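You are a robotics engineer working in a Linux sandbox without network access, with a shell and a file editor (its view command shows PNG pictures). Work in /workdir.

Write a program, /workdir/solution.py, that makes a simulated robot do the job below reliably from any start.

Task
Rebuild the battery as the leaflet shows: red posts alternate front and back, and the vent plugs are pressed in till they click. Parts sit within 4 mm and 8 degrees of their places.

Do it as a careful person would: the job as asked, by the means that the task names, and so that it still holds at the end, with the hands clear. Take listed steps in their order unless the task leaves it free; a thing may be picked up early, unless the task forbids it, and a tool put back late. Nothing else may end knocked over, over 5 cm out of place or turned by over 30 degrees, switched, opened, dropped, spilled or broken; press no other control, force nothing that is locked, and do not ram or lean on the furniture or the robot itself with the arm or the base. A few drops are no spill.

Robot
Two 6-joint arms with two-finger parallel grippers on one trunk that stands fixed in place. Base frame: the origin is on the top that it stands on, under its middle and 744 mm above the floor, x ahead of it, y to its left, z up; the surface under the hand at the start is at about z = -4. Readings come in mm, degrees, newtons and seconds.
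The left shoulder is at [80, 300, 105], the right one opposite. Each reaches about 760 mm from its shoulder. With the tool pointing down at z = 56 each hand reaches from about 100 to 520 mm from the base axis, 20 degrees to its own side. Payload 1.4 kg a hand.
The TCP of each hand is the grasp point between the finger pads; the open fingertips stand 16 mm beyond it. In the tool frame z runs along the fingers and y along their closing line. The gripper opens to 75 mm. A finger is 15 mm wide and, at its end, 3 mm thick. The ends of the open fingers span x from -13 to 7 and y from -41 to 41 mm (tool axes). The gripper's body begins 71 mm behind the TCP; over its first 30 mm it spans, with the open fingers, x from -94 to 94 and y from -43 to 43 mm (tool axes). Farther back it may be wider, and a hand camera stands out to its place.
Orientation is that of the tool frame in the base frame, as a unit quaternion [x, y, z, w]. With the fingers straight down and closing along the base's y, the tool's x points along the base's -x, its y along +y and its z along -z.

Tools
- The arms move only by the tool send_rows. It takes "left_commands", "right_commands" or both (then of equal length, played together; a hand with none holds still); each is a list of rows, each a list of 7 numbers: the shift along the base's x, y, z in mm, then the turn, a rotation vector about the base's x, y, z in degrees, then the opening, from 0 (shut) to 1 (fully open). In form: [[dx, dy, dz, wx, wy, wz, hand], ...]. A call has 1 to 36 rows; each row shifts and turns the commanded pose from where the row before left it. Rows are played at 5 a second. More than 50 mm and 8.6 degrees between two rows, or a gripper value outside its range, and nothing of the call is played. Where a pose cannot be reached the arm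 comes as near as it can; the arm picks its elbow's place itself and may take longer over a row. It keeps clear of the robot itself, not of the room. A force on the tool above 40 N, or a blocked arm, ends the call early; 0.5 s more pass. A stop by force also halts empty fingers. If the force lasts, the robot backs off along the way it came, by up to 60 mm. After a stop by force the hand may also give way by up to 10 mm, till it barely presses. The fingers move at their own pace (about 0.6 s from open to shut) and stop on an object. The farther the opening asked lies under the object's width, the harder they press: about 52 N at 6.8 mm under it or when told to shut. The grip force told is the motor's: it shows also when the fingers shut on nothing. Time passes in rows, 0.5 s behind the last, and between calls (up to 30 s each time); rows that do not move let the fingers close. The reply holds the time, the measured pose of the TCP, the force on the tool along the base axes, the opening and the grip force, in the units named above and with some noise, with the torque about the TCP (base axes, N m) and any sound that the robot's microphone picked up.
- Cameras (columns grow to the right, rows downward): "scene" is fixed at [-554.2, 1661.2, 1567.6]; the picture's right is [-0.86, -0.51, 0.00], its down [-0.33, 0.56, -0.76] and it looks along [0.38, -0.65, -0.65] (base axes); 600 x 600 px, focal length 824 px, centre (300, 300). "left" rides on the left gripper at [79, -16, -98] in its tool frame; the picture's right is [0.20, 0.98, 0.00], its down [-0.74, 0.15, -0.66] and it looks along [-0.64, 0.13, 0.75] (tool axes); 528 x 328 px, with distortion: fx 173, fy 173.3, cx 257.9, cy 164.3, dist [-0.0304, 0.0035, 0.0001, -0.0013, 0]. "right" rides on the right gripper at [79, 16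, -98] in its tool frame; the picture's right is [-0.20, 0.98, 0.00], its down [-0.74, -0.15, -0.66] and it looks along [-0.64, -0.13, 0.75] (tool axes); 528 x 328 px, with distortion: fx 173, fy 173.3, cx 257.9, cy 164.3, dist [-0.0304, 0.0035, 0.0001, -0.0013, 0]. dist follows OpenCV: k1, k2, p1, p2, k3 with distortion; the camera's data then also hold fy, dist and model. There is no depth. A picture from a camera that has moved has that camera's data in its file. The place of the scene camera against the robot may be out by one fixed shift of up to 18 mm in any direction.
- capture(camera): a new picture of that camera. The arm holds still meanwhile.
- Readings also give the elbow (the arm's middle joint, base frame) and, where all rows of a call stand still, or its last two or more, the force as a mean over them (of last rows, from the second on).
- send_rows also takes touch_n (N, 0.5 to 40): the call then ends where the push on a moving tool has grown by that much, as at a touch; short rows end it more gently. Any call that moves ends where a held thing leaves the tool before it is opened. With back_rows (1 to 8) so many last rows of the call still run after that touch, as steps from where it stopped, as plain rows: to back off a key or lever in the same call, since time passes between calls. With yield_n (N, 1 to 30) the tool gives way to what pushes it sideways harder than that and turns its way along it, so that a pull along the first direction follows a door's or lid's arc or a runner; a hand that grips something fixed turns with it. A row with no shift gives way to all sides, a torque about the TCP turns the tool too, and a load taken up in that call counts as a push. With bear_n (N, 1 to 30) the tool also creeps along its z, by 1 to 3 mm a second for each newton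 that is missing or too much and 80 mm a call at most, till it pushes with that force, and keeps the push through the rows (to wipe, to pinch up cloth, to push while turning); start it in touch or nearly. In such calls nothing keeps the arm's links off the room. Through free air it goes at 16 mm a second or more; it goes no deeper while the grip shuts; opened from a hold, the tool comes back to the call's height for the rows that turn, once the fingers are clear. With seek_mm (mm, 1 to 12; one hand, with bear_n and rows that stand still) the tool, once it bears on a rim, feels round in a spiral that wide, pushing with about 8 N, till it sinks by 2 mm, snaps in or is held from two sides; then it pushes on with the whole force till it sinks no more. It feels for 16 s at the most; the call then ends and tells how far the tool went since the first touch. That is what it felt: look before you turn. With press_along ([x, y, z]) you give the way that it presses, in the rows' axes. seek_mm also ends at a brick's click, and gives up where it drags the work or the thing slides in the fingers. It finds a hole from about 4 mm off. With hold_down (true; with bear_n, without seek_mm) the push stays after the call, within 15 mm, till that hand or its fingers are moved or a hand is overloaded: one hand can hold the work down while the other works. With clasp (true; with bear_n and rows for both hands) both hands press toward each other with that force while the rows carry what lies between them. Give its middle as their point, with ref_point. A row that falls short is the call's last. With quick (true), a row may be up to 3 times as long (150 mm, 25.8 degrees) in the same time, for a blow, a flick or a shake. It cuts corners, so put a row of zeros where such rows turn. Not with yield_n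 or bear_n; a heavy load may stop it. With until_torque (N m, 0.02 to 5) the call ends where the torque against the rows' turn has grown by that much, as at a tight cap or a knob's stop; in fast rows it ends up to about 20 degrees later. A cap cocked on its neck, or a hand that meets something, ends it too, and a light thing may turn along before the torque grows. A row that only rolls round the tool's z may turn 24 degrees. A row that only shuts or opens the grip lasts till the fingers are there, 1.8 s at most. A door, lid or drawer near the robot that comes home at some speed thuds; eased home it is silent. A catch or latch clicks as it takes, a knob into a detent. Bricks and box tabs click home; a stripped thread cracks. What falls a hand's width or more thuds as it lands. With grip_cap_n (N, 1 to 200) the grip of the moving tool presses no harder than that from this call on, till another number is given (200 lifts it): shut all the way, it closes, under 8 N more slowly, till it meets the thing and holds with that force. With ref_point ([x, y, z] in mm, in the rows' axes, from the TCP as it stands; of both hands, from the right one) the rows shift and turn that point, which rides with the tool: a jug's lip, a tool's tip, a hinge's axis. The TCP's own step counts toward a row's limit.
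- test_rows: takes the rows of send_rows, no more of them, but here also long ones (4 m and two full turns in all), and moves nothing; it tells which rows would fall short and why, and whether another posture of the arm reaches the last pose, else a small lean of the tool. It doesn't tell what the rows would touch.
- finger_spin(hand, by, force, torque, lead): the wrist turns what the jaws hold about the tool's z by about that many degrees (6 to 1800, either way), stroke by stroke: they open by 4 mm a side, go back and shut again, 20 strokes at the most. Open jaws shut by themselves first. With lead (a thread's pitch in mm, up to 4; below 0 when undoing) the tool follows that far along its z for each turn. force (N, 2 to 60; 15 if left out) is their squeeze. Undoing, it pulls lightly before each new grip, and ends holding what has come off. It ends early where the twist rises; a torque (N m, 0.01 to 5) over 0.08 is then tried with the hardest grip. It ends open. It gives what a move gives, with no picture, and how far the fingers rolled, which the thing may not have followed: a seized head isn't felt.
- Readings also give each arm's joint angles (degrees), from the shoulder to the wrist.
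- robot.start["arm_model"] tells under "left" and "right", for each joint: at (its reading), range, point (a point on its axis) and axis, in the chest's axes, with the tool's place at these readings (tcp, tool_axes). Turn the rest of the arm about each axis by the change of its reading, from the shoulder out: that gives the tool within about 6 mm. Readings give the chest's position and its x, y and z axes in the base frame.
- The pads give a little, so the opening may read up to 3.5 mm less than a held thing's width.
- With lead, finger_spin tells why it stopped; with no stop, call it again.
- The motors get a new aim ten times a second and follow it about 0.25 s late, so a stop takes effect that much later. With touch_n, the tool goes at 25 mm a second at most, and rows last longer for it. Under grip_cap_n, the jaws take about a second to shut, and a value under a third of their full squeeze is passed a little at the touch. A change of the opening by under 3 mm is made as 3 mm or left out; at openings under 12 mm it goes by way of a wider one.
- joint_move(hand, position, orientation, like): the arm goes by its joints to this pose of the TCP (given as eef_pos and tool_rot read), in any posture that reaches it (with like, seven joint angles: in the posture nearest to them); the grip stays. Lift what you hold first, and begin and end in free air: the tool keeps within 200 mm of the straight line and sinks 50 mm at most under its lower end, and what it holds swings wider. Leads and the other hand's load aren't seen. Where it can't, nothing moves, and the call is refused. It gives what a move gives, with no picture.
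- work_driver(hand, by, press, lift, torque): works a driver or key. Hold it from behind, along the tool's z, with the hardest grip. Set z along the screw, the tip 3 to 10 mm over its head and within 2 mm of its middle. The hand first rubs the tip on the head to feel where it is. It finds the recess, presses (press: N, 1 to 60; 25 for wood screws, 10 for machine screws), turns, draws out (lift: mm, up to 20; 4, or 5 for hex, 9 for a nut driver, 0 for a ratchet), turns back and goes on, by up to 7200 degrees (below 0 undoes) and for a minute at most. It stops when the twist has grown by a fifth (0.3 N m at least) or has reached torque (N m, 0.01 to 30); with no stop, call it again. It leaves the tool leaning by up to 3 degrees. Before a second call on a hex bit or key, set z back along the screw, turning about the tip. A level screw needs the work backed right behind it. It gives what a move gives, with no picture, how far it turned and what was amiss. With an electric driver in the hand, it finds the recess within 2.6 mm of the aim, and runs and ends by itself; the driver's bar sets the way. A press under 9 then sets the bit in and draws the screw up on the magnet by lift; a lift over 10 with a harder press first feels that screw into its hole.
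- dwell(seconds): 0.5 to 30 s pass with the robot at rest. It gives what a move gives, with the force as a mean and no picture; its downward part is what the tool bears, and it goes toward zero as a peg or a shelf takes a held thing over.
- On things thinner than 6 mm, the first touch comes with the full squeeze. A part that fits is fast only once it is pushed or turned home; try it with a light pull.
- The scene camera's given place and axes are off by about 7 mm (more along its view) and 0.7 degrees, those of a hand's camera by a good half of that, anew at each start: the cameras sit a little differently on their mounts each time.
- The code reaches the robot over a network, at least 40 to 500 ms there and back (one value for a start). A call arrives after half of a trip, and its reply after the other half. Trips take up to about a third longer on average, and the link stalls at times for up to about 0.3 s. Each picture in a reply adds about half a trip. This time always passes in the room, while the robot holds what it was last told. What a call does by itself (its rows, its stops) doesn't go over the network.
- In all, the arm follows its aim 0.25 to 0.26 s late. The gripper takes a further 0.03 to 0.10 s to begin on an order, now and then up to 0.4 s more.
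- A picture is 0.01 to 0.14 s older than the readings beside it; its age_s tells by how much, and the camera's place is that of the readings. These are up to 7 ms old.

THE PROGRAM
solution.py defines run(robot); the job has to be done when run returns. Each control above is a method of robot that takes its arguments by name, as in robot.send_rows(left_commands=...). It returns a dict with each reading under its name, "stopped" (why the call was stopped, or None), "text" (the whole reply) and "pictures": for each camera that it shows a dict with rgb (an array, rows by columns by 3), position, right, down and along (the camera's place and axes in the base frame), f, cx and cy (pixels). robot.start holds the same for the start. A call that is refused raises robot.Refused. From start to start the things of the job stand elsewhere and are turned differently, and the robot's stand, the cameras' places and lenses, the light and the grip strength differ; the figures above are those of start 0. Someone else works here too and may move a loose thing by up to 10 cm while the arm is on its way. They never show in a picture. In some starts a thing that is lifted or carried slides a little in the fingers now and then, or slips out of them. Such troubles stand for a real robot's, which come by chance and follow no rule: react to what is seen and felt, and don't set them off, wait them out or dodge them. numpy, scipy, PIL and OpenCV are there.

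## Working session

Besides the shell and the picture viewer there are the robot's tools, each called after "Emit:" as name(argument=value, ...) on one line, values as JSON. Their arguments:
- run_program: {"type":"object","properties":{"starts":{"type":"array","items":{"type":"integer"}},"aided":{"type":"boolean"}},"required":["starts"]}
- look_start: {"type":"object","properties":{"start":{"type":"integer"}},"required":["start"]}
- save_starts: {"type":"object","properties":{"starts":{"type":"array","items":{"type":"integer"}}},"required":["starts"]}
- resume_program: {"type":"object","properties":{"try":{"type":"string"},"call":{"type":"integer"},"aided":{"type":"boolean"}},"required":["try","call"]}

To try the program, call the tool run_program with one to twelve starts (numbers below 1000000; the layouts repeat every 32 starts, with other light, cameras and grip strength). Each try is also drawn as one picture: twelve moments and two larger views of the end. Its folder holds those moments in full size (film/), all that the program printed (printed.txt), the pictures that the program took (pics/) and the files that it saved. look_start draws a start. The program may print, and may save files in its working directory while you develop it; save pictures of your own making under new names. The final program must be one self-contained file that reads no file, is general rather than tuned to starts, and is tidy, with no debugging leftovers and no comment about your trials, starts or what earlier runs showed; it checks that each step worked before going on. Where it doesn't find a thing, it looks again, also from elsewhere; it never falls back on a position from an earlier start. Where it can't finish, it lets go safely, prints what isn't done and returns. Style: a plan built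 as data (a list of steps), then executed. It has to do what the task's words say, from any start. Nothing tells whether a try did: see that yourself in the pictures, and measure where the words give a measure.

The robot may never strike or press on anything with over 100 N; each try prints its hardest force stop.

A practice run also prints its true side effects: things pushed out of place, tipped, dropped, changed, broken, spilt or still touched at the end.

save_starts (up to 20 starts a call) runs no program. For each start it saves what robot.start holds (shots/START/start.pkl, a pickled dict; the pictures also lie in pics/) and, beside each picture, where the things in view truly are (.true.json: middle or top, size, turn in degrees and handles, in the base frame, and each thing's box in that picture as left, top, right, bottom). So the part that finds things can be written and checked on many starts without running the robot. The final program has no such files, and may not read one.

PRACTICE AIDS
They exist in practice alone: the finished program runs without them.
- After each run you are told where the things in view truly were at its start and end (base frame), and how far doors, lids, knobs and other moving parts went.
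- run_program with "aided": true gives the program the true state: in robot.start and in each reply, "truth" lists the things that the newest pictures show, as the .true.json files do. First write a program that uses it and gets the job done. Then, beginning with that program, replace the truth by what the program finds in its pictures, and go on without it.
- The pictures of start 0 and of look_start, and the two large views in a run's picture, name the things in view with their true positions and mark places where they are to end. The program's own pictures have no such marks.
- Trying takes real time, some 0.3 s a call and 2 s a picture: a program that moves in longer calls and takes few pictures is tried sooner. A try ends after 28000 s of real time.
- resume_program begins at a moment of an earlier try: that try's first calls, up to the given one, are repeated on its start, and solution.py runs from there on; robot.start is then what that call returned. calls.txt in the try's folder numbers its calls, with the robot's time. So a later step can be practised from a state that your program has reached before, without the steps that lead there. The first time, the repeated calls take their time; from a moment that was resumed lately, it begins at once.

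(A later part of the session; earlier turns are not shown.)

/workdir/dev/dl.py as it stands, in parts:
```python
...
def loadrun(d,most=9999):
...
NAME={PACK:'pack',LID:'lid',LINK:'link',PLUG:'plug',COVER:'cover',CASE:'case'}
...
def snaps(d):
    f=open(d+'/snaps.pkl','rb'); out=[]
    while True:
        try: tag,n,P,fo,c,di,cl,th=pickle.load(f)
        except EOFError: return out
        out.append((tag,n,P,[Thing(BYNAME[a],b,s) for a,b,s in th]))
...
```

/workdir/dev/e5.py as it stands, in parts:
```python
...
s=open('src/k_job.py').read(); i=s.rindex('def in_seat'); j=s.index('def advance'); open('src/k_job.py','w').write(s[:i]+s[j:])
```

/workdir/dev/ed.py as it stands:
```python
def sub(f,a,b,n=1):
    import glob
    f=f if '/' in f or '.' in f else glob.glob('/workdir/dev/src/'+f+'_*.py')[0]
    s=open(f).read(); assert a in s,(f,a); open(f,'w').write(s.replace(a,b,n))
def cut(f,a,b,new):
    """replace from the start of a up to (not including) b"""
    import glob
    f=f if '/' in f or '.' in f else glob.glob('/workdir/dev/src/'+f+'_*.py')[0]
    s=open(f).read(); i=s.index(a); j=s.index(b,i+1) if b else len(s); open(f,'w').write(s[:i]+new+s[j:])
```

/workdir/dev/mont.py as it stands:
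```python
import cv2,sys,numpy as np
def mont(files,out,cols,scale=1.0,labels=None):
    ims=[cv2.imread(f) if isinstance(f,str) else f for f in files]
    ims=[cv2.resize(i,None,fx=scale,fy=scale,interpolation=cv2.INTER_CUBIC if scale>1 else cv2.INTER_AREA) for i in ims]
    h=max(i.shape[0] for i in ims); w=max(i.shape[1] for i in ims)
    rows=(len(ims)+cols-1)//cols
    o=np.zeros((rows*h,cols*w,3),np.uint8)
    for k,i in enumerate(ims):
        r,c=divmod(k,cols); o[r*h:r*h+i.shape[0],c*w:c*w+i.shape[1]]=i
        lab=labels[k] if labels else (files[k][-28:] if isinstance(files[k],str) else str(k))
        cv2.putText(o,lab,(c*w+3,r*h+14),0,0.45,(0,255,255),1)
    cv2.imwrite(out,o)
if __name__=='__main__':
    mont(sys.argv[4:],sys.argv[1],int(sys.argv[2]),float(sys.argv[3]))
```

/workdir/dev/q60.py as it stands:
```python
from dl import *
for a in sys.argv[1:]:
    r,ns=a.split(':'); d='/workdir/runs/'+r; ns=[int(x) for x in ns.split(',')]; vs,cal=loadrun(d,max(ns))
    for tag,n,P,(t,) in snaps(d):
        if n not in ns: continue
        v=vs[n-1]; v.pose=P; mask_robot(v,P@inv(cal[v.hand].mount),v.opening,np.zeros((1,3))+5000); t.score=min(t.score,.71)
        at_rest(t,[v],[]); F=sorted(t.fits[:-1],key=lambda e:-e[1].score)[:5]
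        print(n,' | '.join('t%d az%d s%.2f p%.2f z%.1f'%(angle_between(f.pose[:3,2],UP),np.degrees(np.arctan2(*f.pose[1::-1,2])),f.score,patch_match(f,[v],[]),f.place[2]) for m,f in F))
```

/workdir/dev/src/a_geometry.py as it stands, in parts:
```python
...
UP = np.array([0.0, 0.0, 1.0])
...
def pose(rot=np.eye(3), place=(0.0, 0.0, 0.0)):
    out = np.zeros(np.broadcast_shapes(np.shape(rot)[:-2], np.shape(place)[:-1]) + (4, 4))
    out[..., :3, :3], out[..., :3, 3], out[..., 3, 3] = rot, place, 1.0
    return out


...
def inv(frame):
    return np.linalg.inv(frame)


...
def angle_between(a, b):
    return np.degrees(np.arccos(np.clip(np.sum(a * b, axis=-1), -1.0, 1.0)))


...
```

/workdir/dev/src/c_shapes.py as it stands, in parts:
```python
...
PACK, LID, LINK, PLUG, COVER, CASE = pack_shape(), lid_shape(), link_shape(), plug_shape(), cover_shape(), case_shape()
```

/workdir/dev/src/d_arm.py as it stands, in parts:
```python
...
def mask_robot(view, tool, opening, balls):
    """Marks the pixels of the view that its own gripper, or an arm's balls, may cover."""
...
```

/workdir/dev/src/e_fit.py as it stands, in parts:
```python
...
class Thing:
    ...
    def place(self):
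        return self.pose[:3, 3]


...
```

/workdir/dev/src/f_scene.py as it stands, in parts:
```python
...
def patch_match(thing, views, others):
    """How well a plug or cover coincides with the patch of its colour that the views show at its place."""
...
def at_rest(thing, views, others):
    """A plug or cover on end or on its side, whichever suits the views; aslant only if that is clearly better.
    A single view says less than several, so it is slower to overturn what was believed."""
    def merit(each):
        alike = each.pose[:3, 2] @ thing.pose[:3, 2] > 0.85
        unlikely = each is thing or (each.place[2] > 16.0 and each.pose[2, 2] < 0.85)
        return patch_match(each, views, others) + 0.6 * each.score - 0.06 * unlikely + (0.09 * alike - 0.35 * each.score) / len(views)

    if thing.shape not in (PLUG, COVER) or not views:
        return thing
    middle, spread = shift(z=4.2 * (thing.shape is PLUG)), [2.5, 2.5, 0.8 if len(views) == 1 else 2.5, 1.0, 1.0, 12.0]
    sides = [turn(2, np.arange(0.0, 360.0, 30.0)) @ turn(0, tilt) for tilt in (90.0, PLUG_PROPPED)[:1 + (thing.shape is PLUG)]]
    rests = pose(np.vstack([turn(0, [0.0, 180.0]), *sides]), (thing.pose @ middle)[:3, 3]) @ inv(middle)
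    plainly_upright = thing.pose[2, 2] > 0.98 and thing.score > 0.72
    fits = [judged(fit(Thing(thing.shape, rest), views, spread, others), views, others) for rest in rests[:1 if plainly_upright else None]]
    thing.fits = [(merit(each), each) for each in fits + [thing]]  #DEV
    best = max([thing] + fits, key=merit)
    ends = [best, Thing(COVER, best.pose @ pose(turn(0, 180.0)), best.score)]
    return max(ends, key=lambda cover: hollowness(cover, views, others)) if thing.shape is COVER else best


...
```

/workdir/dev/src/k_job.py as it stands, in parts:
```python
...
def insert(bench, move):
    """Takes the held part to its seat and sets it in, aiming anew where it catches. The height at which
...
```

```bash
cd /workdir/dev && cat src/j_bench.py src/i_steps.py src/g_world.py; cat harness.py; cat brief.sh
```

```text
# --------------------------------------------------------------------------------------------------
# Keeping track of the bench
# --------------------------------------------------------------------------------------------------

SURVEY = np.array([[yaw, -25, 95, 86, 25, -110] for yaw in np.linspace(68, -90, 8)]
                  + [[yaw, 15, 55, 84, 25, -110] for yaw in np.linspace(-68, 48, 6)]
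                  + [[25, 5, 75, 86, 0, -65], [-5, 12, 70, 80, -12, -25], [-32, 0, 80, 86, 12, 15], [15, 5, 76, 86, 8, 55]]
                  + [[yaw, 15, 55, 84, -25, 110] for yaw in np.linspace(68, -48, 6)]
                  + [[yaw, -25, 95, 86, -25, 110] for yaw in np.linspace(-68, 90, 8)], float)
PARKED = np.array([0.0, 0.0, 80.0, 80.0, 0.0, 0.0])
SURE = 0.5      # the score from which a part counts as seen
CERTAIN = 0.58  # and from which no better match is looked for
DROOP = 108.0   # how far below the fingers a pack can hang by its posts


def swung_out(arm, joints, degrees):
    return joints + np.eye(6)[0] * degrees * SIDE[arm.hand]


def settled(thing):
    """The thing's pose with a slight tilt taken for noise; a round part's x axis is made level."""
    rot = thing.pose[:3, :3]
    for _ in range(2):
        if thing.shape in (PLUG, COVER):
            level = unit(np.cross(UP, rot[:, 2]) + [1e-6, 0.0, 0.0])
            rot = np.column_stack([level, np.cross(rot[:, 2], level), rot[:, 2]])
        upward = rot[:, np.argmax(np.abs(rot[2]))]
        upward = upward * np.sign(upward[2])
        if angle_between(upward, UP) < 2.0 + 130.0 / thing.shape.radius:
            rot = from_rotvec(unit(np.cross(upward, UP)) * angle_between(upward, UP)) @ rot
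    return pose(rot, thing.place)


class Bench:
    """The robot at its bench: moves the arms clear of everything and knows where the parts are."""

    def __init__(self, robot):
        self.robot, self.arms = robot, [Arm(robot, hand) for hand in SIDE]
        self.arms[1].partner, self.arms[0].partner = self.arms
        self.things, self.fixed, self.lost, self.stations, self.world = [], [], [], {}, None
        self.expected, self.unfinished, self.unclear, self.replanning = None, None, None, False

    @property
    def case(self):
        return self.fixed[0]

    def loose(self, shape):
        return [thing for thing in self.things if thing.shape is shape and thing not in self.fixed]

    def others(self, *things):
        return [other for other in self.things if other not in things]

    def forget(self, thing):
        if thing in self.things:
            self.things.remove(thing)
            self.lost.append(thing)

    def look(self, arm):
        view = View(arm.hand, self.robot.capture(camera=arm.hand)["pictures"][arm.hand], arm.calibration, arm.load)
        arm.light = view.light = arm.light if view.light is None else view.light
        self.mask(view, arm, [each.joints for each in self.arms])
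        return view

    def mask(self, view, arm, postures):
        balls = np.vstack([each.calibration.links(joints) for each, joints in zip(self.arms, postures)])
        mask_robot(view, view.pose @ inv(arm.calibration.mount), arm.width, balls)

    def travel(self, arm, joints, move=None):
        """Takes the arm to these joint readings, with the part of the move in its hand."""
        if joint_margin(joints) < -6.0:
            raise Mishap("it is out of reach")
        hull = gripper_hull(max(arm.opening, arm.width))
        if move:
            skin = apply(arm.held, lattice(move.thing.shape.low, move.thing.shape.high, 25.0))
            hull = np.vstack([hull, np.insert(skin, 3, 3.0, axis=1)])
        if move and move.grip.by_posts:
            hull = np.vstack([hull, np.insert((DROOP - 10.0) * unit(lattice((-2, -2, -2), (2, 2, 2), 1.0)), 3, 10.0, axis=1)])
        arm.regain_command()
        arm.play(route(self.world, arm, joints, hull, [move.thing] if move else []))

    def park(self, but=None):
        for arm in self.arms:
            if arm is not but and norm(arm.aim - swung_out(arm, PARKED, 75.0)) > 1.0:
                self.travel(arm, swung_out(arm, PARKED, 75.0))

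    def sweep(self, stations):
        """New pictures from these stations, each an arm and the number of a survey pose."""
        views = []
        for arm in self.arms:
            arm.regain_command()
        for number in sorted({number for _, number in stations}):
            paths = {arm: joint_line(arm.aim, swung_out(arm, SURVEY[number], 16.0), 42.0) for arm in self.arms}
            play_together({arm: np.vstack([path, path[-1]]) for arm, path in paths.items()})
            for arm in self.arms:
                if (arm, number) in stations:
                    self.stations[arm, number] = self.look(arm)
                    views.append(self.stations[arm, number])
        return views

    def survey(self):
        """Looks over the whole bench; the first time, that also calibrates the arms."""
        if self.world:
            self.park()
        else:
            play_together({arm: joint_line(arm.aim, swung_out(arm, PARKED, 16.0)) for arm in self.arms})
        views = self.sweep([(arm, number) for arm in self.arms for number in range(len(SURVEY))])
        if not self.world:
            calibrate(views, {arm.hand: arm.calibration for arm in self.arms})
            for (arm, number), view in self.stations.items():
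                self.mask(view, arm, [swung_out(each, SURVEY[number], 16.0) for each in self.arms])
        self.take_stock(views, AREA)
        self.world = World(self.things, obstacle_heights(Votes(views, AREA, 150.0, self.things), self.things))

    def look_around(self, place):
        """Looks anew at the surroundings of a place."""
        self.park()
        telling = nearest_views(self.stations.values(), place * [1, 1, 0] + 40.0 * UP, 14)
        views = self.sweep([station for station, view in self.stations.items() if view in telling])
        self.take_stock(views, np.clip(place[:2] + [[-180.0], [180.0]], *AREA))

    def take_stock(self, views, area):
        """Checks the parts in the area against the views, and searches it for missing and doubtful ones.
        A missing part may also have dropped into the seat that it was meant for."""
        hunches = [self.sighted(self.expected, views)] if self.expected else []
        hunches = [hunch for hunch in hunches if hunch.score > CERTAIN]
        for thing in self.others(*self.fixed):
            if (thing.place[:2] > area[0] + 30.0).all() and (thing.place[:2] < area[1] - 30.0).all():
                seen = self.sighted(thing, views)
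                trace('  recheck', NAME[thing.shape], thing.place, seen.score)  #DEV
                if seen.score < CERTAIN or thing.failures:
                    self.forget(thing)
                    hunches.append(seen)
                else:
                    thing.pose, thing.score = settled(seen), seen.score
        for shapes in ((CASE, LID, PACK), (PLUG, COVER, LINK)):
            trusted = [thing.shape for thing in self.things if len(thing.failures) < 3 or thing in self.fixed]
            missing = {shape: KINDS[shape].count - trusted.count(shape) for shape in shapes}
            if max(missing.values()) > 0:
                votes = Votes(views, area, 132.0, self.things)
                for shape in (shape for shape in shapes if missing[shape] > 0):
                    self.add_parts(find_parts(votes, views, shape, missing[shape], self.things, hunches))
        self.fixed = self.fixed or self.loose(CASE)

    def sighted(self, thing, views):
        others = self.others(thing)
        top = thing.place + 0.8 * thing.shape.high[2] * UP * (thing is self.expected)
        return refined(thing, nearest_views(views, top, 8, others), others, 0.6)

    def add_parts(self, found):
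        """Takes these parts on; each keeps the failures of one that was lost at its place."""
        for thing in found:
            trace('  found', NAME[thing.shape], thing.place, angle_between(thing.pose[:3, 2], UP), thing.score, miss(thing))  #DEV
            if thing.score > SURE or thing.shape is CASE:
                before = [lost.failures for lost in self.lost if lost.shape is thing.shape and overlap(lost, thing)]
                self.things.append(Thing(thing.shape, settled(thing), thing.score, list(before[-1]) if before else []))


# --------------------------------------------------------------------------------------------------
# The plan
# --------------------------------------------------------------------------------------------------


@dataclass(eq=False)
class Step:
    """One part to fit: its seat in the case's axes, how deep it enters there, and whether it must click."""
    name: str
    shape: Shape
    seat: np.ndarray
    entry: float
    clicks: bool = False


def build_plan():
    """The leaflet's steps. Cell 1 is at the plus end and has its red post in front."""
    plan = [Step(f"plate pack of cell {k + 1}", PACK, pose(turn(2, 180.0 * (k + 1)), (x, 0.0, -PACK_DEPTH)), 85.0)
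            for k, x in enumerate(CELLS)]
    plan.append(Step("lid", LID, shift(z=8.0), 26.0))
    plan += [Step(f"link of cells {k + 1} and {k + 2}", LINK, shift(x + PITCH / 2, POST_OFFSET * (-1) ** k, 15.5), 15.5)
             for k, x in enumerate(CELLS[:-1])]
    plan += [Step(f"vent plug of cell {k + 1}", PLUG, shift(x, 0.0, 22.0), 9.2, True) for k, x in enumerate(CELLS)]
    plan.append(Step("plus terminal cover", COVER, shift(CELLS[0], -POST_OFFSET, 20.5), 15.5))
    return plan


class World:
    """What is on the bench: the known things and the distance to everything else."""

    FAR, SQUEEZE = 72.0, 7.0

    def __init__(self, things, heights):
        self.things, self.heights = things, heights
        cell, back = Votes.CELL, round(self.FAR / Votes.CELL)
        self.field, squares = np.zeros((125,) + heights.shape, np.int8), []
        for level, layer in enumerate(self.field):
            solid = heights >= cell * max(level, 1)
            outside, inside = (cell * cv2.distanceTransform(np.uint8(each), cv2.DIST_L2, 5) - 1.5 for each in (~solid, solid))
            squares = [np.clip(outside, 0.0, self.FAR) ** 2] + squares[:back]
            nearest = np.min([each + (cell * down) ** 2 for down, each in enumerate(squares)], 0)
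            layer[:] = np.where(solid, -np.minimum(np.minimum(inside, heights - cell * level), self.FAR), np.sqrt(nearest))

    def distance(self, points):
        cubes = np.round((points - np.append(AREA[0], 0.0)) / Votes.CELL).astype(int)
        return self.field.ravel()[np.clip(cubes, 0, np.array(self.field.shape[::-1]) - 1) @ self.field.strides[::-1]]

    def room(self, points, wanted, without=()):
        """For each set of points (n x m x 3): the least by which they have more room than wanted (up to 10 mm)."""
        room = np.minimum(np.minimum(self.distance(points) - wanted, 4.0 * (points[..., 2] - wanted)), 10.0).min(1)
        low, high = (points - wanted[:, None]).min(1), (points + wanted[:, None]).max(1)
        for thing in self.things:
            shape = thing.shape
            near = np.flatnonzero((norm(np.clip(thing.place, low, high) - thing.place) < shape.radius + room) & (room > -self.SQUEEZE))
            if len(near) and thing not in without:
                local = apply(inv(thing.pose), points[near])
                boxed = norm(local - np.clip(local, shape.low, shape.high))
                which, point = np.nonzero(boxed - wanted < room[near, None])
                if len(which):
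                    distance = np.maximum(shape.distance(local[which, point]), np.where(boxed > 0, boxed, -9.0)[which, point])
                    np.minimum.at(room, near[which], distance - wanted[point])
        return room


def lattice(low, high, spacing):
    """Points on the surface of a box."""
    steps = [np.linspace(a, b, int(np.ceil(abs(b - a) / spacing)) + 1) for a, b in zip(low, high)]
    points = np.stack(np.meshgrid(*steps), -1).reshape(-1, 3)
    return points[(np.isclose(points, low) | np.isclose(points, high)).any(1)]


def gripper_hull(opening):
    """Points on the gripper in tool axes, each with the room that it needs (n x 4)."""
    pieces = []
    for z in (14.0, 10.0, 5.0, 0.0, -7.0, -15.0, -24.0, -34.0, -44.0, -54.0):
        back, front, thickness = (np.interp(-z, -FINGER[:, 0], FINGER[:, k]) for k in (1, 2, 3))
        ring = lattice((back, opening / 2, z), (front, opening / 2 + thickness, z), 8.0 - 0.25 * z)
        pieces += [(ring * [1, side, 1], 1.8 - 0.07 * z) for side in (-1, 1)]
    pieces += [(lattice((-87, -34, -76), (0, 34, -76), 18.0), 16.0), (lattice((-82, -10, -98), (-82, 10, -98), 20.0), 20.0),
               (lattice((-44, 0, -150), (-44, 0, -110), 20.0), 36.0), (lattice((0, 0, -120), (60, 0, -120), 20.0), 22.0),
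               (lattice((86, -17, -110), (86, 17, -110), 20.0), 27.0)]
    return np.vstack([np.column_stack([points, np.full(len(points), room)]) for points, room in pieces])


import pickle, time, os, sys, re, traceback, resource
np.set_printoptions(precision=1, suppress=True, linewidth=220, floatmode='fixed')
NAME={PACK:'pack',LID:'lid',LINK:'link',PLUG:'plug',COVER:'cover',CASE:'case'}; BYNAME={v:k for k,v in NAME.items()}
LOG=[None]; GT=[None]; PAIRS=[]
def trace(*a):
    L=LOG[0]
    with open('trace.txt','a') as f: print('%d/%d t%.0f'%(L.n,L.pics,L.clock),*[('%.2f'%x if isinstance(x,float) else x) for x in a],file=f)
def miss(t):
    """truth minus belief"""
    G=np.eye(4) if GT[0] is None else GT[0]
    c=[(norm(d),d,x) for x in LOG[0].truth if NAME[t.shape] in x['name'] and 'blue' not in x['name'] for d in [apply(inv(G),[x['centre']])[0]-t.place]]
    if not c: return ''
    _,d,x=min(c,key=lambda e:e[0]); return 'T%s t%d/%d'%(d,x['tilt'],angle_between(t.pose[:3,2],UP)) if _<60 else ''
class Logged:
    def __init__(s, robot):
        s.r=robot; s.start=robot.start; s.Refused=robot.Refused; s.f=open('log.pkl','wb'); s.n=0; s.pics=0; s.put('start',{},robot.start); s.clock=0; LOG[0]=s; s.truth=[]
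    def put(s,name,kw,r):
        r=dict(r); r['pictures']={c:{k:v for k,v in p.items() if k!='rgb'} for c,p in r.get('pictures',{}).items()}
        pickle.dump((name,kw,r),s.f); s.f.flush()
    def __getattr__(s,name):
        def call(**kw):
            if s.n>LIMIT: raise KeyboardInterrupt
            r=getattr(s.r,name)(**kw); s.n+=1; s.pics+=name=='capture'; s.put(name,kw,r); s.clock=r.get('clock',s.clock); s.truth=r.get('truth') or s.truth
            if name!='capture': s.last=r
            for line in r.get('text','').splitlines():
                if any(w in line.lower() for w in ('sound','heard','click','thud','short','microph')): trace('TEXT',line[:160])
            return r
        return call
def snap(tag,view,things):
    L=LOG[0]
    with open('snaps.pkl','ab') as f: pickle.dump((tag,L.pics,view.pose,view.focal,view.centre,view.distortion,np.packbits(view.clear),[(NAME[t.shape],t.pose,t.score) for t in things]),f)
def dump(bench):
    with open('state.pkl','ab') as f: pickle.dump((LOG[0].n,LOG[0].pics,{a.hand:a.calibration.errors for a in bench.arms},[(NAME[t.shape],t.pose,t.score,t.failures,t in bench.fixed) for t in bench.things]),f)
    np.save('H1.npy',bench.world.heights.astype(np.float16))
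def cached(bench):
    s=int(re.search(r'start(\d+)',os.getcwd()).group(1)); d=os.path.dirname(sorted(__import__('glob').glob('/workdir/runs/*_start%d/things.pkl'%s))[-1])
    Ps,err,GT[0]=pickle.load(open(d+'/cal.pkl','rb'))
    for a in bench.arms: a.calibration.errors=err[a.hand]
    th=[Thing(BYNAME[n],p,sc) for n,p,sc in pickle.load(open(d+'/things.pkl','rb')) if sc>.5 or n=='case']
    for t in th: t.pose=settled(t)
    bench.things+=th; bench.fixed=th[:1]; bench.world=World(bench.things,np.load(d+'/H.npy'))
    for k,P in enumerate(Ps):
        a=bench.arms[k%2]; v=View(a.hand,bench.robot.start['pictures'][a.hand],a.calibration,0.); v.pose=P; bench.mask(v,a,[b.joints for b in bench.arms]); bench.stations[a,k//2]=v
    play_together({a:joint_line(a.aim,swung_out(a,PARKED,16.)) for a in bench.arms}); return s
#!/bin/bash
# brief.sh RUN : the unusual lines of each try
for d in /workdir/runs/$1_start*; do echo "#### $(basename $d)"; python3 - $d <<'PY'
import sys,re
on=False
for l in open(sys.argv[1]+'/trace.txt'):
    w=l.split()
    if len(w)<3 or not re.match(r'\d+/\d+',w[0]): print(l.rstrip()[:150]); continue
    k=w[2]; on|=k in('SURVEY','==')
    if k in('SURVEY','MISHAP','Traceback') or (k=='found' and on) or (k=='==' and (not 'SEAT' in l or float(re.search(r'([\d.]+) SEAT',l).group(1))>14)) or (k in('look','held','after') and float(w[3])<.55) or (k=='TEXT' and 'snap' not in l): print(re.sub(r'\s+',' ',l).replace('plate pack of cell','pack')[:170])
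PY
done
```

```bash
cd /workdir/dev && (time python3 q60.py 028_start23:380,382,383,384,414,415,430,431,453,454 > /tmp/a.txt) 2>&1 & cd /workdir/dev && python3 q60.py 027_start7:198,199,213,227,228,306,308,309,310,173,175,181 > /tmp/b.txt; wait; cat /tmp/a.txt /tmp/b.txt; cat q42.py q43.py
```

```text
real	0m12.450s
user	0m11.476s
sys	0m0.733s
380 t90 az-100 s0.83 p0.69 z7.9 | t90 az-100 s0.83 p0.69 z7.9 | t64 az-31 s0.59 p0.59 z6.0 | t63 az-29 s0.58 p0.59 z6.1 | t65 az-178 s0.58 p0.58 z5.8
382 t88 az-29 s0.82 p0.77 z10.8 | t88 az-28 s0.81 p0.76 z10.7 | t88 az-29 s0.81 p0.77 z10.9 | t64 az-32 s0.62 p0.71 z8.9 | t64 az-31 s0.62 p0.72 z9.1
383 t90 az-29 s0.79 p0.68 z10.2 | t90 az-30 s0.78 p0.67 z10.2 | t64 az-31 s0.73 p0.71 z8.0 | t89 az150 s0.59 p0.42 z10.3 | t90 az138 s0.57 p0.41 z10.2
384 t89 az-30 s0.85 p0.73 z9.4 | t89 az-31 s0.84 p0.72 z9.4 | t65 az-31 s0.76 p0.75 z7.1 | t90 az147 s0.60 p0.43 z9.4 | t90 az144 s0.60 p0.42 z9.5
414 t90 az-29 s0.93 p0.66 z9.8 | t64 az-26 s0.62 p0.76 z7.7 | t89 az150 s0.60 p0.44 z9.9 | t89 az-132 s0.52 p0.60 z9.8 | t89 az-132 s0.52 p0.60 z9.9
415 t89 az-29 s0.83 p0.73 z9.4 | t64 az-31 s0.76 p0.75 z7.3 | t64 az-33 s0.70 p0.75 z7.4 | t90 az150 s0.64 p0.45 z9.4 | t90 az144 s0.63 p0.46 z9.3
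430 t90 az-29 s0.91 p0.66 z9.7 | t90 az-28 s0.91 p0.66 z9.7 | t64 az-26 s0.62 p0.77 z7.4 | t65 az-27 s0.62 p0.77 z7.2 | t89 az152 s0.60 p0.45 z9.7
431 t90 az-28 s0.92 p0.66 z8.7 | t65 az-25 s0.66 p0.73 z6.1 | t64 az-25 s0.65 p0.72 z6.0 | t89 az152 s0.60 p0.46 z8.7 | t90 az-130 s0.53 p0.61 z8.5
453 t88 az86 s0.90 p0.71 z12.7 | t88 az86 s0.90 p0.71 z12.7 | t90 az-93 s0.83 p0.66 z12.9 | t90 az-93 s0.83 p0.66 z12.8 | t63 az-100 s0.78 p0.55 z11.6
454 t88 az87 s0.87 p0.75 z13.9 | t88 az87 s0.86 p0.75 z13.9 | t91 az-91 s0.86 p0.72 z14.1 | t91 az-92 s0.86 p0.72 z14.1 | t64 az-95 s0.73 p0.61 z12.6
173 t0 az-179 s0.91 p0.75 z17.2 | t178 az19 s0.74 p0.77 z25.3 | t63 az-143 s0.72 p0.79 z19.4 | t63 az-137 s0.71 p0.79 z19.6 | t63 az-164 s0.65 p0.80 z19.6
175 t0 az-116 s0.90 p0.76 z17.4 | t177 az55 s0.73 p0.77 z25.5 | t63 az-115 s0.70 p0.79 z19.6 | t63 az-141 s0.67 p0.78 z19.7 | t63 az-111 s0.67 p0.79 z19.9
181 t1 az-151 s0.83 p0.71 z10.3 | t64 az-55 s0.68 p0.74 z11.7 | t63 az-38 s0.63 p0.71 z12.0 | t179 az-127 s0.62 p0.73 z18.8 | t65 az152 s0.60 p0.71 z11.7
198 t1 az-76 s0.81 p0.73 z8.0 | t178 az70 s0.78 p0.76 z15.7 | t64 az-103 s0.73 p0.75 z10.4 | t64 az-97 s0.72 p0.74 z10.6 | t63 az-92 s0.71 p0.76 z10.8
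199 t178 az74 s0.86 p0.73 z14.6 | t1 az-89 s0.78 p0.72 z6.6 | t64 az-100 s0.78 p0.74 z8.6 | t64 az-104 s0.78 p0.72 z8.8 | t63 az-92 s0.70 p0.76 z9.3
213 t177 az-85 s0.86 p0.82 z15.2 | t2 az78 s0.76 p0.78 z7.6 | t65 az72 s0.73 p0.78 z10.7 | t65 az86 s0.72 p0.78 z10.8 | t65 az88 s0.72 p0.78 z10.9
227 t178 az43 s0.81 p0.78 z14.6 | t0 az-138 s0.73 p0.76 z6.7 | t63 az-153 s0.65 p0.80 z9.0 | t64 az-156 s0.64 p0.80 z9.3 | t64 az-132 s0.61 p0.80 z9.1
228 t178 az32 s0.81 p0.75 z13.6 | t63 az-149 s0.69 p0.77 z7.7 | t0 az-173 s0.69 p0.74 z5.6 | t63 az-155 s0.69 p0.78 z8.1 | t63 az-138 s0.67 p0.78 z8.0
306 t179 az66 s0.92 p0.76 z9.3 | t0 az-101 s0.57 p0.66 z1.0 | t90 az-96 s0.55 p0.70 z5.1 | t91 az-94 s0.53 p0.70 z4.9 | t90 az65 s0.50 p0.66 z5.9
308 t63 az33 s0.81 p0.78 z7.8 | t63 az32 s0.81 p0.78 z7.9 | t63 az31 s0.79 p0.78 z7.9 | t89 az37 s0.61 p0.59 z9.4 | t63 az120 s0.59 p0.65 z8.1
309 t65 az29 s0.84 p0.73 z7.1 | t64 az27 s0.84 p0.74 z7.2 | t65 az31 s0.84 p0.73 z7.2 | t89 az31 s0.70 p0.77 z8.6 | t89 az41 s0.68 p0.77 z9.0
310 t64 az44 s0.84 p0.81 z6.6 | t64 az29 s0.84 p0.78 z6.4 | t64 az21 s0.82 p0.79 z6.2 | t89 az27 s0.73 p0.73 z10.0 | t89 az28 s0.72 p0.74 z10.0
from dl import *
# single-view at_rest on recorded looks
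ims=[];lab=[]
for d in sorted(glob.glob('/workdir/runs/'+sys.argv[1])):
    if not os.path.exists(d+'/snaps.pkl'): continue
    S=[s for s in snaps(d) if s[0]=='look' and s[3][0].shape in (PLUG,COVER)]
    if not S: continue
    vs,cal=loadrun(d); o=''
    for tag,n,P,(t,) in S:
        v=vs[n-1]; v.pose=P; mask_robot(v,P@inv(cal[v.hand].mount),v.opening,np.zeros((1,3))+5000)
        t0=time.time(); r=at_rest(t,[v],[]); F=sorted(t.fits[:-1],key=lambda e:-e[0]); alt=[e for e in F if e[1].pose[:3,2]@r.pose[:3,2]*(1 if t.shape is PLUG else np.sign(e[1].pose[:3,2]@r.pose[:3,2]))<.85][0]
        o+=' %d:%d>%d(%.2f>%.2f m%.2f/%.2f/%.2f d%.1f)'%(n,angle_between(t.pose[:3,2],UP),angle_between(r.pose[:3,2],UP),t.score,r.score,F[0][0],alt[0],t.fits[-1][0],norm(r.place-t.place))
        ims.append(overlay(v,[r],220,pad=16)); lab.append('%d'%n)
    print(d[-11:],o,'%.1fs'%(time.time()-t0))
mont(ims[:32],'/workdir/view/a.png',8,1,lab)
from dl import *
for s in map(int,sys.argv[1:]):
    vs,cal,G=ds(s); th=things_of(s); o=''; t0=time.time()
    for t in th:
        if t.shape in (PLUG,COVER):
            known=[x for x in th if x.shape in (CASE,LID,PACK) or (t.shape is COVER and x.shape is PLUG)]
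            r=at_rest(t,nearest_views(vs,t.place,8,known),known); F=sorted(t.fits[:-1],key=lambda e:-e[0]); alt=[e for e in F if e[1].pose[:3,2]@r.pose[:3,2]*(1 if t.shape is PLUG else np.sign(e[1].pose[:3,2]@r.pose[:3,2]))<.85][0]
            o+=' %s%d>%d(%.2f>%.2f +%.2f z%.0f)'%(NAME[t.shape][0],angle_between(t.pose[:3,2],UP),angle_between(r.pose[:3,2],UP),t.score,r.score,F[0][0]-alt[0],r.place[2])
    print(s,o,'%.0fs'%(time.time()-t0),flush=True)
```

```bash
cd /workdir/dev && cp -r src old/src12 && cat > /tmp/e.py <<'EOF'
import sys; sys.path.insert(0,'/workdir/dev')
from ed import *
sub('f','''    A single view says less than several, so it is slower to overturn what was believed."""
    def merit(each):
        alike = each.pose[:3, 2] @ thing.pose[:3, 2] > 0.85
        unlikely = each is thing or (each.place[2] > 16.0 and each.pose[2, 2] < 0.85)
        return patch_match(each, views, others) + 0.6 * each.score - 0.06 * unlikely + (0.09 * alike - 0.35 * each.score) / len(views)
''','''    Far views tell most by the patch of colour; a single close one by the edges, and it favours what was believed."""
    def merit(each):
        alike = each.pose[:3, 2] @ thing.pose[:3, 2] > 0.95
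        unlikely = each is thing or (each.place[2] > 16.0 and each.pose[2, 2] < 0.85)
        weights = (0.2, 0.8, 0.04, -0.06) if len(views) == 1 else (1.0, 0.55, 0.01, -0.06)
        return np.dot(weights, (patch_match(each, views, others), each.score, alike, unlikely))
''')
sub('f','thing.pose[2, 2] > 0.98 and thing.score > 0.72','thing.pose[2, 2] > 0.98 and thing.score > 0.71 + 0.13 / len(views)')
EOF
python3 /tmp/e.py && (python3 q42.py 028_start23 > /tmp/a.txt 2>&1 & python3 q42.py 027_start7 > /tmp/b.txt 2>&1; wait; cat /tmp/a.txt /tmp/b.txt)
```

```text
Traceback (most recent call last):
  File "/workdir/dev/q42.py", line 11, in <module>
    t0=time.time(); r=at_rest(t,[v],[]); F=sorted(t.fits[:-1],key=lambda e:-e[0]); alt=[e for e in F if e[1].pose[:3,2]@r.pose[:3,2]*(1 if t.shape is PLUG else np.sign(e[1].pose[:3,2]@r.pose[:3,2]))<.85][0]
                                                                                       ~~~~~~~~~~~~~~~~~~~~~~~~~~~~~~~~~~~~~~~~~~~~~~~~~~~~~~~~~~~~~~~~~~~~~~~~~~~~~~~~~~~~~~~~~~~~~~~~~~~~~~~~~~~~~~~~~~~~^^^
IndexError: list index out of range
Traceback (most recent call last):
  File "/workdir/dev/q42.py", line 11, in <module>
    t0=time.time(); r=at_rest(t,[v],[]); F=sorted(t.fits[:-1],key=lambda e:-e[0]); alt=[e for e in F if e[1].pose[:3,2]@r.pose[:3,2]*(1 if t.shape is PLUG else np.sign(e[1].pose[:3,2]@r.pose[:3,2]))<.85][0]
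                                                                                       ~~~~~~~~~~~~~~~~~~~~~~~~~~~~~~~~~~~~~~~~~~~~~~~~~~~~~~~~~~~~~~~~~~~~~~~~~~~~~~~~~~~~~~~~~~~~~~~~~~~~~~~~~~~~~~~~~~~~^^^
IndexError: list index out of range
```

```bash
cd /workdir/dev && cat > q42.py <<'EOF'
from dl import *
# single-view at_rest on recorded looks: lists those whose rest changes or is not upright
for d in sorted(glob.glob('/workdir/runs/'+sys.argv[1])):
    if not os.path.exists(d+'/snaps.pkl'): continue
    S=[s for s in snaps(d) if s[0]=='look' and s[3][0].shape in (PLUG,COVER)]
    if not S: continue
    vs,cal=loadrun(d); o=''
    for tag,n,P,(t,) in S:
        v=vs[n-1]; v.pose=P; mask_robot(v,P@inv(cal[v.hand].mount),v.opening,np.zeros((1,3))+5000)
        r=at_rest(t,[v],[]); a,b=angle_between(t.pose[:3,2],UP),angle_between(r.pose[:3,2],UP)
        if a>10 or b>10: o+=' %s%d:%d>%d(%.2f>%.2f)'%(NAME[t.shape][0],n,a,b,t.score,r.score)
    print(d[-11:],len(S),o,flush=True)
EOF
(python3 q42.py '028_start*' > /tmp/a.txt 2>&1 & python3 q42.py '027_start*' > /tmp/b.txt 2>&1; wait; cat /tmp/a.txt /tmp/b.txt)
```

```text
028_start21 7 
028_start23 21  p380:90>90(0.83>0.83) p382:88>88(0.80>0.82) p383:64>64(0.65>0.73) p384:89>89(0.83>0.85) p399:64>64(0.46>0.69) p414:64>90(0.64>0.93) p415:89>89(0.85>0.83) p430:64>90(0.63>0.91) p431:65>90(0.67>0.92) p438:89>64(0.44>0.60) p453:88>88(0.91>0.90) p454:88>88(0.87>0.87) p456:88>88(0.91>0.91) p457:91>91(0.78>0.79)
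028_start24 7 
028_start26 8 
028_start27 7 
/027_start1 7 
027_start11 7 
027_start16 7 
027_start22 9  p149:179>179(0.86>0.86) p151:89>89(0.85>0.85) p152:89>89(0.83>0.82)
/027_start3 7 
/027_start7 19  p183:64>63(0.61>0.71) p184:64>64(0.59>0.61) p199:1>178(0.77>0.86) p213:2>177(0.79>0.86) p227:0>178(0.74>0.81) p228:0>178(0.69>0.81) p306:178>179(0.88>0.92) p308:119>63(0.59>0.81) p309:89>65(0.69>0.84) p310:64>64(0.85>0.84)
```

```bash
cd /workdir/dev && cat src/*.py harness.py x6.py > ../solution.py && python3 -c "import ast;ast.parse(open('/workdir/solution.py').read())" && df -h /workdir | tail -1 && free -m
```

```text
/dev/vda        252G  5.5G   76G   7% /
               total        used        free      shared  buff/cache   available
Mem:            3984         412        2665          13        1156        3572
Swap:              0           0           0
```

Emit:
run_program(starts=[25,4,28,29,30,31], aided=true)

```text
start 25: the program ran to its end; ended at 1540 s after 743 calls; force stops 0; side effects: none; picture: runs/029_start25/film.png
truly, at the start (base frame, mm): lead plate pack middle [155.0, 117.0, 7.0], turned 6.0 degrees; lead plate pack middle [419.0, -27.0, 47.0], turned -86.0 degrees; lead plate pack middle [525.0, 124.0, 47.0], turned 9.0 degrees; lead plate pack middle [275.0, 233.0, 14.0], turned 96.0 degrees; lead plate pack middle [109.0, -89.0, 47.0], turned -26.0 degrees; battery lid middle [466.0, -441.0, 18.0], turned -84.0 degrees; lead link middle [325.0, -437.0, 3.0], turned -54.0 degrees; lead link middle [224.0, -282.0, -3.0], turned 161.0 degrees; lead link middle [157.0, -523.0, -3.0], turned 168.0 degrees; lead link middle [413.0, -307.0, 0.0], turned -1.0 degrees; lead link middle [117.0, -388.0, -3.0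], turned 116.0 degrees; plus terminal cover middle [519.0, -605.0, 3.0], turned -95.0 degrees; vent plug middle [398.0, -347.0, 7.0], turned -90.0 degrees; vent plug middle [366.0, -391.0, 10.0], turned 96.0 degrees; vent plug middle [371.0, -431.0, 10.0], turned 96.0 degrees; vent plug middle [375.0, -471.0, 10.0], turned 96.0 degrees
truly, at the end (base frame, mm): lead plate pack middle [322.0, -247.0, 53.0], turned 96.0 degrees; lead plate pack middle [309.0, -133.0, 53.0], turned 96.0 degrees; lead plate pack middle [316.0, -190.0, 53.0], turned 96.0 degrees; lead plate pack middle [318.0, -219.0, 53.0], turned -85.0 degrees; lead plate pack middle [306.0, -104.0, 53.0], turned -84.0 degrees; lead plate pack middle [311.0, -161.0, 53.0], turned -84.0 degrees; battery lid middle [313.0, -177.0, 90.0], turned -84.0 degrees; lead link middle [285.0, -150.0, 97.0], turned 95.0 degrees; lead link middle [338.0, -174.0, 97.0], turned -82.0 degrees; lead link middle [332.0, -117.0, 97.0], turned -84.0 degrees; lead link middle [344.0, -231.0, 97.0], turned 97.0 degrees; lead link middle [292.0, -208.0, 97.0], turned 96.0 degrees; plus terminal cover middle [282.0, -107.0, 103.0], turned -5.0 degrees; vent plug middle [320.0, -249.0, 103.0], turned -64.0 degrees; vent plug middle [305.0, -104.0, 103.0], turned 12.0 degrees; vent plug middle [308.0, -133.0, 103.0], turned -167.0 degrees
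plate pack of cell 3: stopped in row 5 (right hand): the held thing left the tool
plate pack of cell 5: the fingers don't get round it
link of cells 1 and 2: stopped in row 5 (right hand): the held thing left the tool
left 0 cpu 161 MB 375

start 4: the program ran to its end; ended at 975 s after 483 calls; force stops 0; side effects: none; picture: runs/029_start4/film.png
truly, at the start (base frame, mm): lead plate pack middle [439.0, 168.0, 45.0], turned -109.0 degrees; lead plate pack middle [527.0, 364.0, 45.0], turned 40.0 degrees; lead plate pack middle [208.0, 222.0, 45.0], turned 173.0 degrees; lead plate pack middle [395.0, 322.0, 53.0], turned -98.0 degrees; lead plate pack middle [420.0, 90.0, 45.0], turned 116.0 degrees; lead plate pack middle [340.0, 212.0, 51.0], turned -13.0 degrees; battery lid middle [395.0, -227.0, 16.0], turned -96.0 degrees; lead link middle [250.0, -154.0, 2.0], turned 113.0 degrees; lead link middle [183.0, 2.0, -4.0], turned -70.0 degrees; lead link middle [438.0, 27.0, -4.0], turned 8.0 degrees; lead link middle [477.0, -391.0, -4.0], turned -70.0 degrees; lead link middle [446.0, -44.0, -4.0], turned 144.0 degrees; plus terminal cover middle [114.0, 21.0, 2.0], turned -135.0 degrees; vent plug middle [311.0, -118.0, 9.0], turned 84.0 degrees; vent plug middle [307.0, -158.0, 9.0], turned 84.0 degrees; vent plug middle [299.0, -237.0, 9.0], turned 84.0 degrees
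truly, at the end (base frame, mm): lead plate pack middle [300.0, 77.0, 51.0], turned -96.0 degrees; lead plate pack middle [290.0, -9.0, 51.0], turned 84.0 degrees; lead plate pack middle [298.0, 48.0, 51.0], turned 84.0 degrees; lead plate pack middle [293.0, 21.0, 51.0], turned -95.0 degrees; lead plate pack middle [302.0, 106.0, 51.0], turned 84.0 degrees; lead plate pack middle [305.0, 136.0, 51.0], turned -96.0 degrees; battery lid middle [298.0, 63.0, 88.0], turned 84.0 degrees; lead link middle [323.0, 60.0, 96.0], turned -96.0 degrees; lead link middle [275.0, 94.0, 96.0], turned 86.0 degrees; lead link middle [328.0, 118.0, 96.0], turned 83.0 degrees; lead link middle [316.0, 3.0, 96.0], turned -96.0 degrees; lead link middle [270.0, 36.0, 96.0], turned 83.0 degrees; plus terminal cover middle [280.0, 137.0, 102.0], turned -96.0 degrees; vent plug middle [305.0, 135.0, 102.0], turned 100.0 degrees; vent plug middle [302.0, 106.0, 102.0], turned -13.0 degrees; vent plug middle [299.0, 77.0, 102.0], turned 145.0 degrees
left 0 cpu 106 MB 375

start 28: the program ran to its end; ended at 1254 s after 655 calls; force stops 0; side effects: none; picture: runs/029_start28/film.png
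truly, at the start (base frame, mm): lead plate pack middle [418.0, 587.0, 59.0], turned -102.0 degrees; lead plate pack middle [285.0, 543.0, 51.0], turned -143.0 degrees; lead plate pack middle [291.0, 410.0, 51.0], turned 48.0 degrees; lead plate pack middle [617.0, 464.0, 51.0], turned -118.0 degrees; lead plate pack middle [468.0, 219.0, 51.0], turned 141.0 degrees; lead plate pack middle [498.0, 339.0, 51.0], turned -78.0 degrees; battery lid middle [419.0, -147.0, 17.0], turned 100.0 degrees; lead link middle [413.0, 64.0, 7.0], turned -175.0 degrees; lead link middle [69.0, -74.0, 1.0], turned 75.0 degrees; lead link middle [268.0, -112.0, 7.0], turned -31.0 degrees; lead link middle [412.0, 105.0, 5.0], turned 169.0 degrees; lead link middle [214.0, 0.0, 4.0], turned -128.0 degrees; plus terminal cover middle [185.0, 173.0, 7.0], turned -70.0 degrees; vent plug middle [456.0, 147.0, 6.0], turned -61.0 degrees; vent plug middle [349.0, 42.0, 14.0], turned 78.0 degrees; vent plug middle [340.0, 3.0, 14.0], turned 78.0 degrees
truly, at the end (base frame, mm): lead plate pack middle [358.0, 221.0, 57.0], turned -102.0 degrees; lead plate pack middle [369.0, 277.0, 57.0], turned -102.0 degrees; lead plate pack middle [376.0, 306.0, 57.0], turned 78.0 degrees; lead plate pack middle [353.0, 191.0, 57.0], turned 78.0 degrees; lead plate pack middle [365.0, 249.0, 57.0], turned 78.0 degrees; lead plate pack middle [383.0, 333.0, 57.0], turned -102.0 degrees; battery lid middle [367.0, 264.0, 94.0], turned -102.0 degrees; lead link middle [337.0, 241.0, 101.0], turned -103.0 degrees; lead link middle [392.0, 258.0, 101.0], turned 78.0 degrees; lead link middle [348.0, 297.0, 101.0], turned 77.0 degrees; lead link middle [380.0, 201.0, 101.0], turned -102.0 degrees; lead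 link middle [404.0, 314.0, 101.0], turned -101.0 degrees; plus terminal cover middle [357.0, 339.0, 107.0], turned 8.0 degrees; vent plug middle [382.0, 334.0, 107.0], turned -140.0 degrees; vent plug middle [376.0, 306.0, 107.0], turned 156.0 degrees; vent plug middle [370.0, 278.0, 107.0], turned 156.0 degrees
plate pack of cell 2: it doesn't go in
plate pack of cell 6: stopped in row 5 (left hand): the held thing left the tool
left 0 cpu 123 MB 374

start 29: the program ran to its end; ended at 2845 s after 1501 calls; force stops 0; side effects: rb pack1 is still touched; picture: runs/029_start29/film.png
truly, at the start (base frame, mm): lead plate pack middle [423.0, 684.0, 50.0], turned -102.0 degrees; lead plate pack middle [301.0, 459.0, 31.0], turned 120.0 degrees; lead plate pack middle [-10.0, 551.0, 46.0], turned -61.0 degrees; lead plate pack middle [380.0, 418.0, 46.0], turned -71.0 degrees; lead plate pack middle [138.0, 746.0, 17.0], turned 96.0 degrees; lead plate pack middle [381.0, 492.0, 50.0], turned 149.0 degrees; battery lid middle [404.0, 65.0, 17.0], turned -84.0 degrees; lead link middle [149.0, 168.0, -3.0], turned 124.0 degrees; lead link middle [412.0, 316.0, -3.0], turned -76.0 degrees; lead link middle [104.0, -7.0, -3.0], turned 160.0 degrees; lead link middle [110.0, 99.0, -3.0], turned -80.0 degrees; lead link middle [239.0, -74.0, 3.0], turned -22.0 degrees; plus terminal cover middle [396.0, 242.0, 2.0], turned 123.0 degrees; vent plug middle [300.0, 155.0, 10.0], turned 96.0 degrees; vent plug middle [304.0, 115.0, 10.0], turned 96.0 degrees; vent plug middle [308.0, 75.0, 10.0], turned 96.0 degrees
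truly, at the end (base frame, mm): lead plate pack middle [147.0, 42.0, 46.0], turned -90.0 degrees; lead plate pack middle [284.0, 257.0, 147.0], turned 96.0 degrees; lead plate pack middle [120.0, 460.0, 46.0], turned -149.0 degrees; lead plate pack middle [123.0, 560.0, 46.0], turned -180.0 degrees; lead plate pack middle [138.0, 746.0, 17.0], turned 96.0 degrees; lead plate pack middle [127.0, -97.0, 46.0], turned -60.0 degrees; battery lid middle [404.0, 65.0, 17.0], turned -84.0 degrees; lead link middle [149.0, 168.0, -3.0], turned 124.0 degrees; lead link middle [412.0, 316.0, -3.0], turned -76.0 degrees; lead link middle [104.0, -7.0, -3.0], turned 160.0 degrees; lead link middle [110.0, 99.0, -3.0], turned -80.0 degrees; plus terminal cover middle [396.0, 242.0, 2.0], turned 123.0 degrees; vent plug middle [300.0, 155.0, 10.0], turned 96.0 degrees; vent plug middle [304.0, 115.0, 10.0], turned 96.0 degrees; vent plug middle [308.0, 75.0, 10.0], turned 96.0 degrees; vent plug middle [313.0, 35.0, 10.0], turned 96.0 degrees
plate pack of cell 1: it doesn't go in
plate pack of cell 1: it doesn't go in
plate pack of cell 1: it doesn't go in
plate pack of cell 1: it doesn't go in
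plate pack of cell 1: it doesn't go in
plate pack of cell 1: it doesn't go in
plate pack of cell 1: it doesn't go in
plate pack of cell 1: it doesn't go in
plate pack of cell 1: it doesn't go in
plate pack of cell 1: it doesn't go in
plate pack of cell 1: it doesn't go in
plate pack of cell 1: it doesn't go in
plate pack of cell 1: it doesn't go in
plate pack of cell 1: it doesn't go in
plate pack of cell 1: it doesn't go in
plate pack of cell 1: it doesn't go in
plate pack of cell 1: it doesn't go in
plate pack of cell 1: it doesn't go in
left 19 cpu 231 MB 378

start 30: the program ran to its end; ended at 1091 s after 571 calls; force stops 0; side effects: none; picture: runs/029_start30/film.png
truly, at the start (base frame, mm): lead plate pack middle [226.0, 344.0, 54.0], turned 179.0 degrees; lead plate pack middle [316.0, 658.0, 11.0], turned 132.0 degrees; lead plate pack middle [505.0, 390.0, 54.0], turned 72.0 degrees; lead plate pack middle [691.0, 532.0, 54.0], turned -102.0 degrees; lead plate pack middle [267.0, 552.0, 54.0], turned -67.0 degrees; lead plate pack middle [481.0, 235.0, 54.0], turned 12.0 degrees; battery lid middle [214.0, -81.0, 18.0], turned 65.0 degrees; lead link middle [290.0, 418.0, 5.0], turned -162.0 degrees; lead link middle [193.0, 34.0, 5.0], turned -132.0 degrees; lead link middle [219.0, 124.0, 5.0], turned -105.0 degrees; lead link middle [439.0, -112.0, 10.0], turned 97.0 degrees; lead link middle [301.0, 147.0, 11.0], turned 179.0 degrees; plus terminal cover middle [250.0, 237.0, 10.0], turned 108.0 degrees; vent plug middle [382.0, 137.0, 18.0], turned 78.0 degrees; vent plug middle [374.0, 98.0, 18.0], turned 78.0 degrees; vent plug middle [365.0, 59.0, 18.0], turned 78.0 degrees
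truly, at the end (base frame, mm): lead plate pack middle [407.0, 390.0, 60.0], turned -102.0 degrees; lead plate pack middle [383.0, 276.0, 60.0], turned -102.0 degrees; lead plate pack middle [387.0, 304.0, 60.0], turned 78.0 degrees; lead plate pack middle [377.0, 248.0, 60.0], turned 78.0 degrees; lead plate pack middle [395.0, 332.0, 60.0], turned -102.0 degrees; lead plate pack middle [401.0, 361.0, 60.0], turned 77.0 degrees; battery lid middle [391.0, 318.0, 97.0], turned 78.0 degrees; lead link middle [360.0, 296.0, 105.0], turned -101.0 degrees; lead link middle [374.0, 352.0, 105.0], turned -102.0 degrees; lead link middle [429.0, 370.0, 105.0], turned -103.0 degrees; lead link middle [403.0, 257.0, 105.0], turned -102.0 degrees; lead link middle [415.0, 313.0, 105.0], turned 77.0 degrees; plus terminal cover middle [383.0, 394.0, 110.0], turned -165.0 degrees; vent plug middle [406.0, 389.0, 111.0], turned 66.0 degrees; vent plug middle [400.0, 361.0, 111.0], turned 1.0 degrees; vent plug middle [394.0, 332.0, 111.0], turned 156.0 degrees
left 0 cpu 121 MB 381

start 31: the program ran to its end; ended at 1018 s after 552 calls; force stops 0; side effects: none; picture: runs/029_start31/film.png
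truly, at the start (base frame, mm): lead plate pack middle [363.0, 618.0, 18.0], turned -91.0 degrees; lead plate pack middle [305.0, 460.0, 53.0], turned -91.0 degrees; lead plate pack middle [211.0, 227.0, 45.0], turned -159.0 degrees; lead plate pack middle [546.0, 514.0, 45.0], turned 75.0 degrees; lead plate pack middle [189.0, 463.0, 45.0], turned 2.0 degrees; lead plate pack middle [539.0, 454.0, 45.0], turned 86.0 degrees; battery lid middle [442.0, -87.0, 16.0], turned -91.0 degrees; lead link middle [422.0, 275.0, -4.0], turned 121.0 degrees; lead link middle [108.0, -177.0, -4.0], turned -2.0 degrees; lead link middle [98.0, -132.0, -4.0], turned 17.0 degrees; lead link middle [244.0, -37.0, 2.0], turned 79.0 degrees; lead link middle [436.0, 134.0, -4.0], turned -49.0 degrees; plus terminal cover middle [315.0, -88.0, 8.0], turned 101.0 degrees; vent plug middle [351.0, 64.0, -1.0], turned 3.0 degrees; vent plug middle [348.0, -26.0, 9.0], turned 89.0 degrees; vent plug middle [348.0, -66.0, 9.0], turned 89.0 degrees
truly, at the end (base frame, mm): lead plate pack middle [320.0, 121.0, 51.0], turned 89.0 degrees; lead plate pack middle [321.0, 208.0, 51.0], turned -91.0 degrees; lead plate pack middle [321.0, 267.0, 51.0], turned -91.0 degrees; lead plate pack middle [321.0, 179.0, 51.0], turned 89.0 degrees; lead plate pack middle [320.0, 150.0, 51.0], turned -91.0 degrees; lead plate pack middle [321.0, 236.0, 51.0], turned 89.0 degrees; battery lid middle [320.0, 193.0, 88.0], turned -91.0 degrees; lead link middle [346.0, 251.0, 96.0], turned -90.0 degrees; lead link middle [344.0, 135.0, 96.0], turned 90.0 degrees; lead link middle [295.0, 164.0, 96.0], turned 88.0 degrees; lead link middle [345.0, 192.0, 96.0], turned 90.0 degrees; lead link middle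 [295.0, 222.0, 96.0], turned -91.0 degrees; plus terminal cover middle [296.0, 266.0, 102.0], turned 146.0 degrees; vent plug middle [319.0, 120.0, 102.0], turned 31.0 degrees; vent plug middle [321.0, 265.0, 102.0], turned 178.0 degrees; vent plug middle [320.0, 236.0, 102.0], turned 154.0 degrees
left 0 cpu 123 MB 382
```

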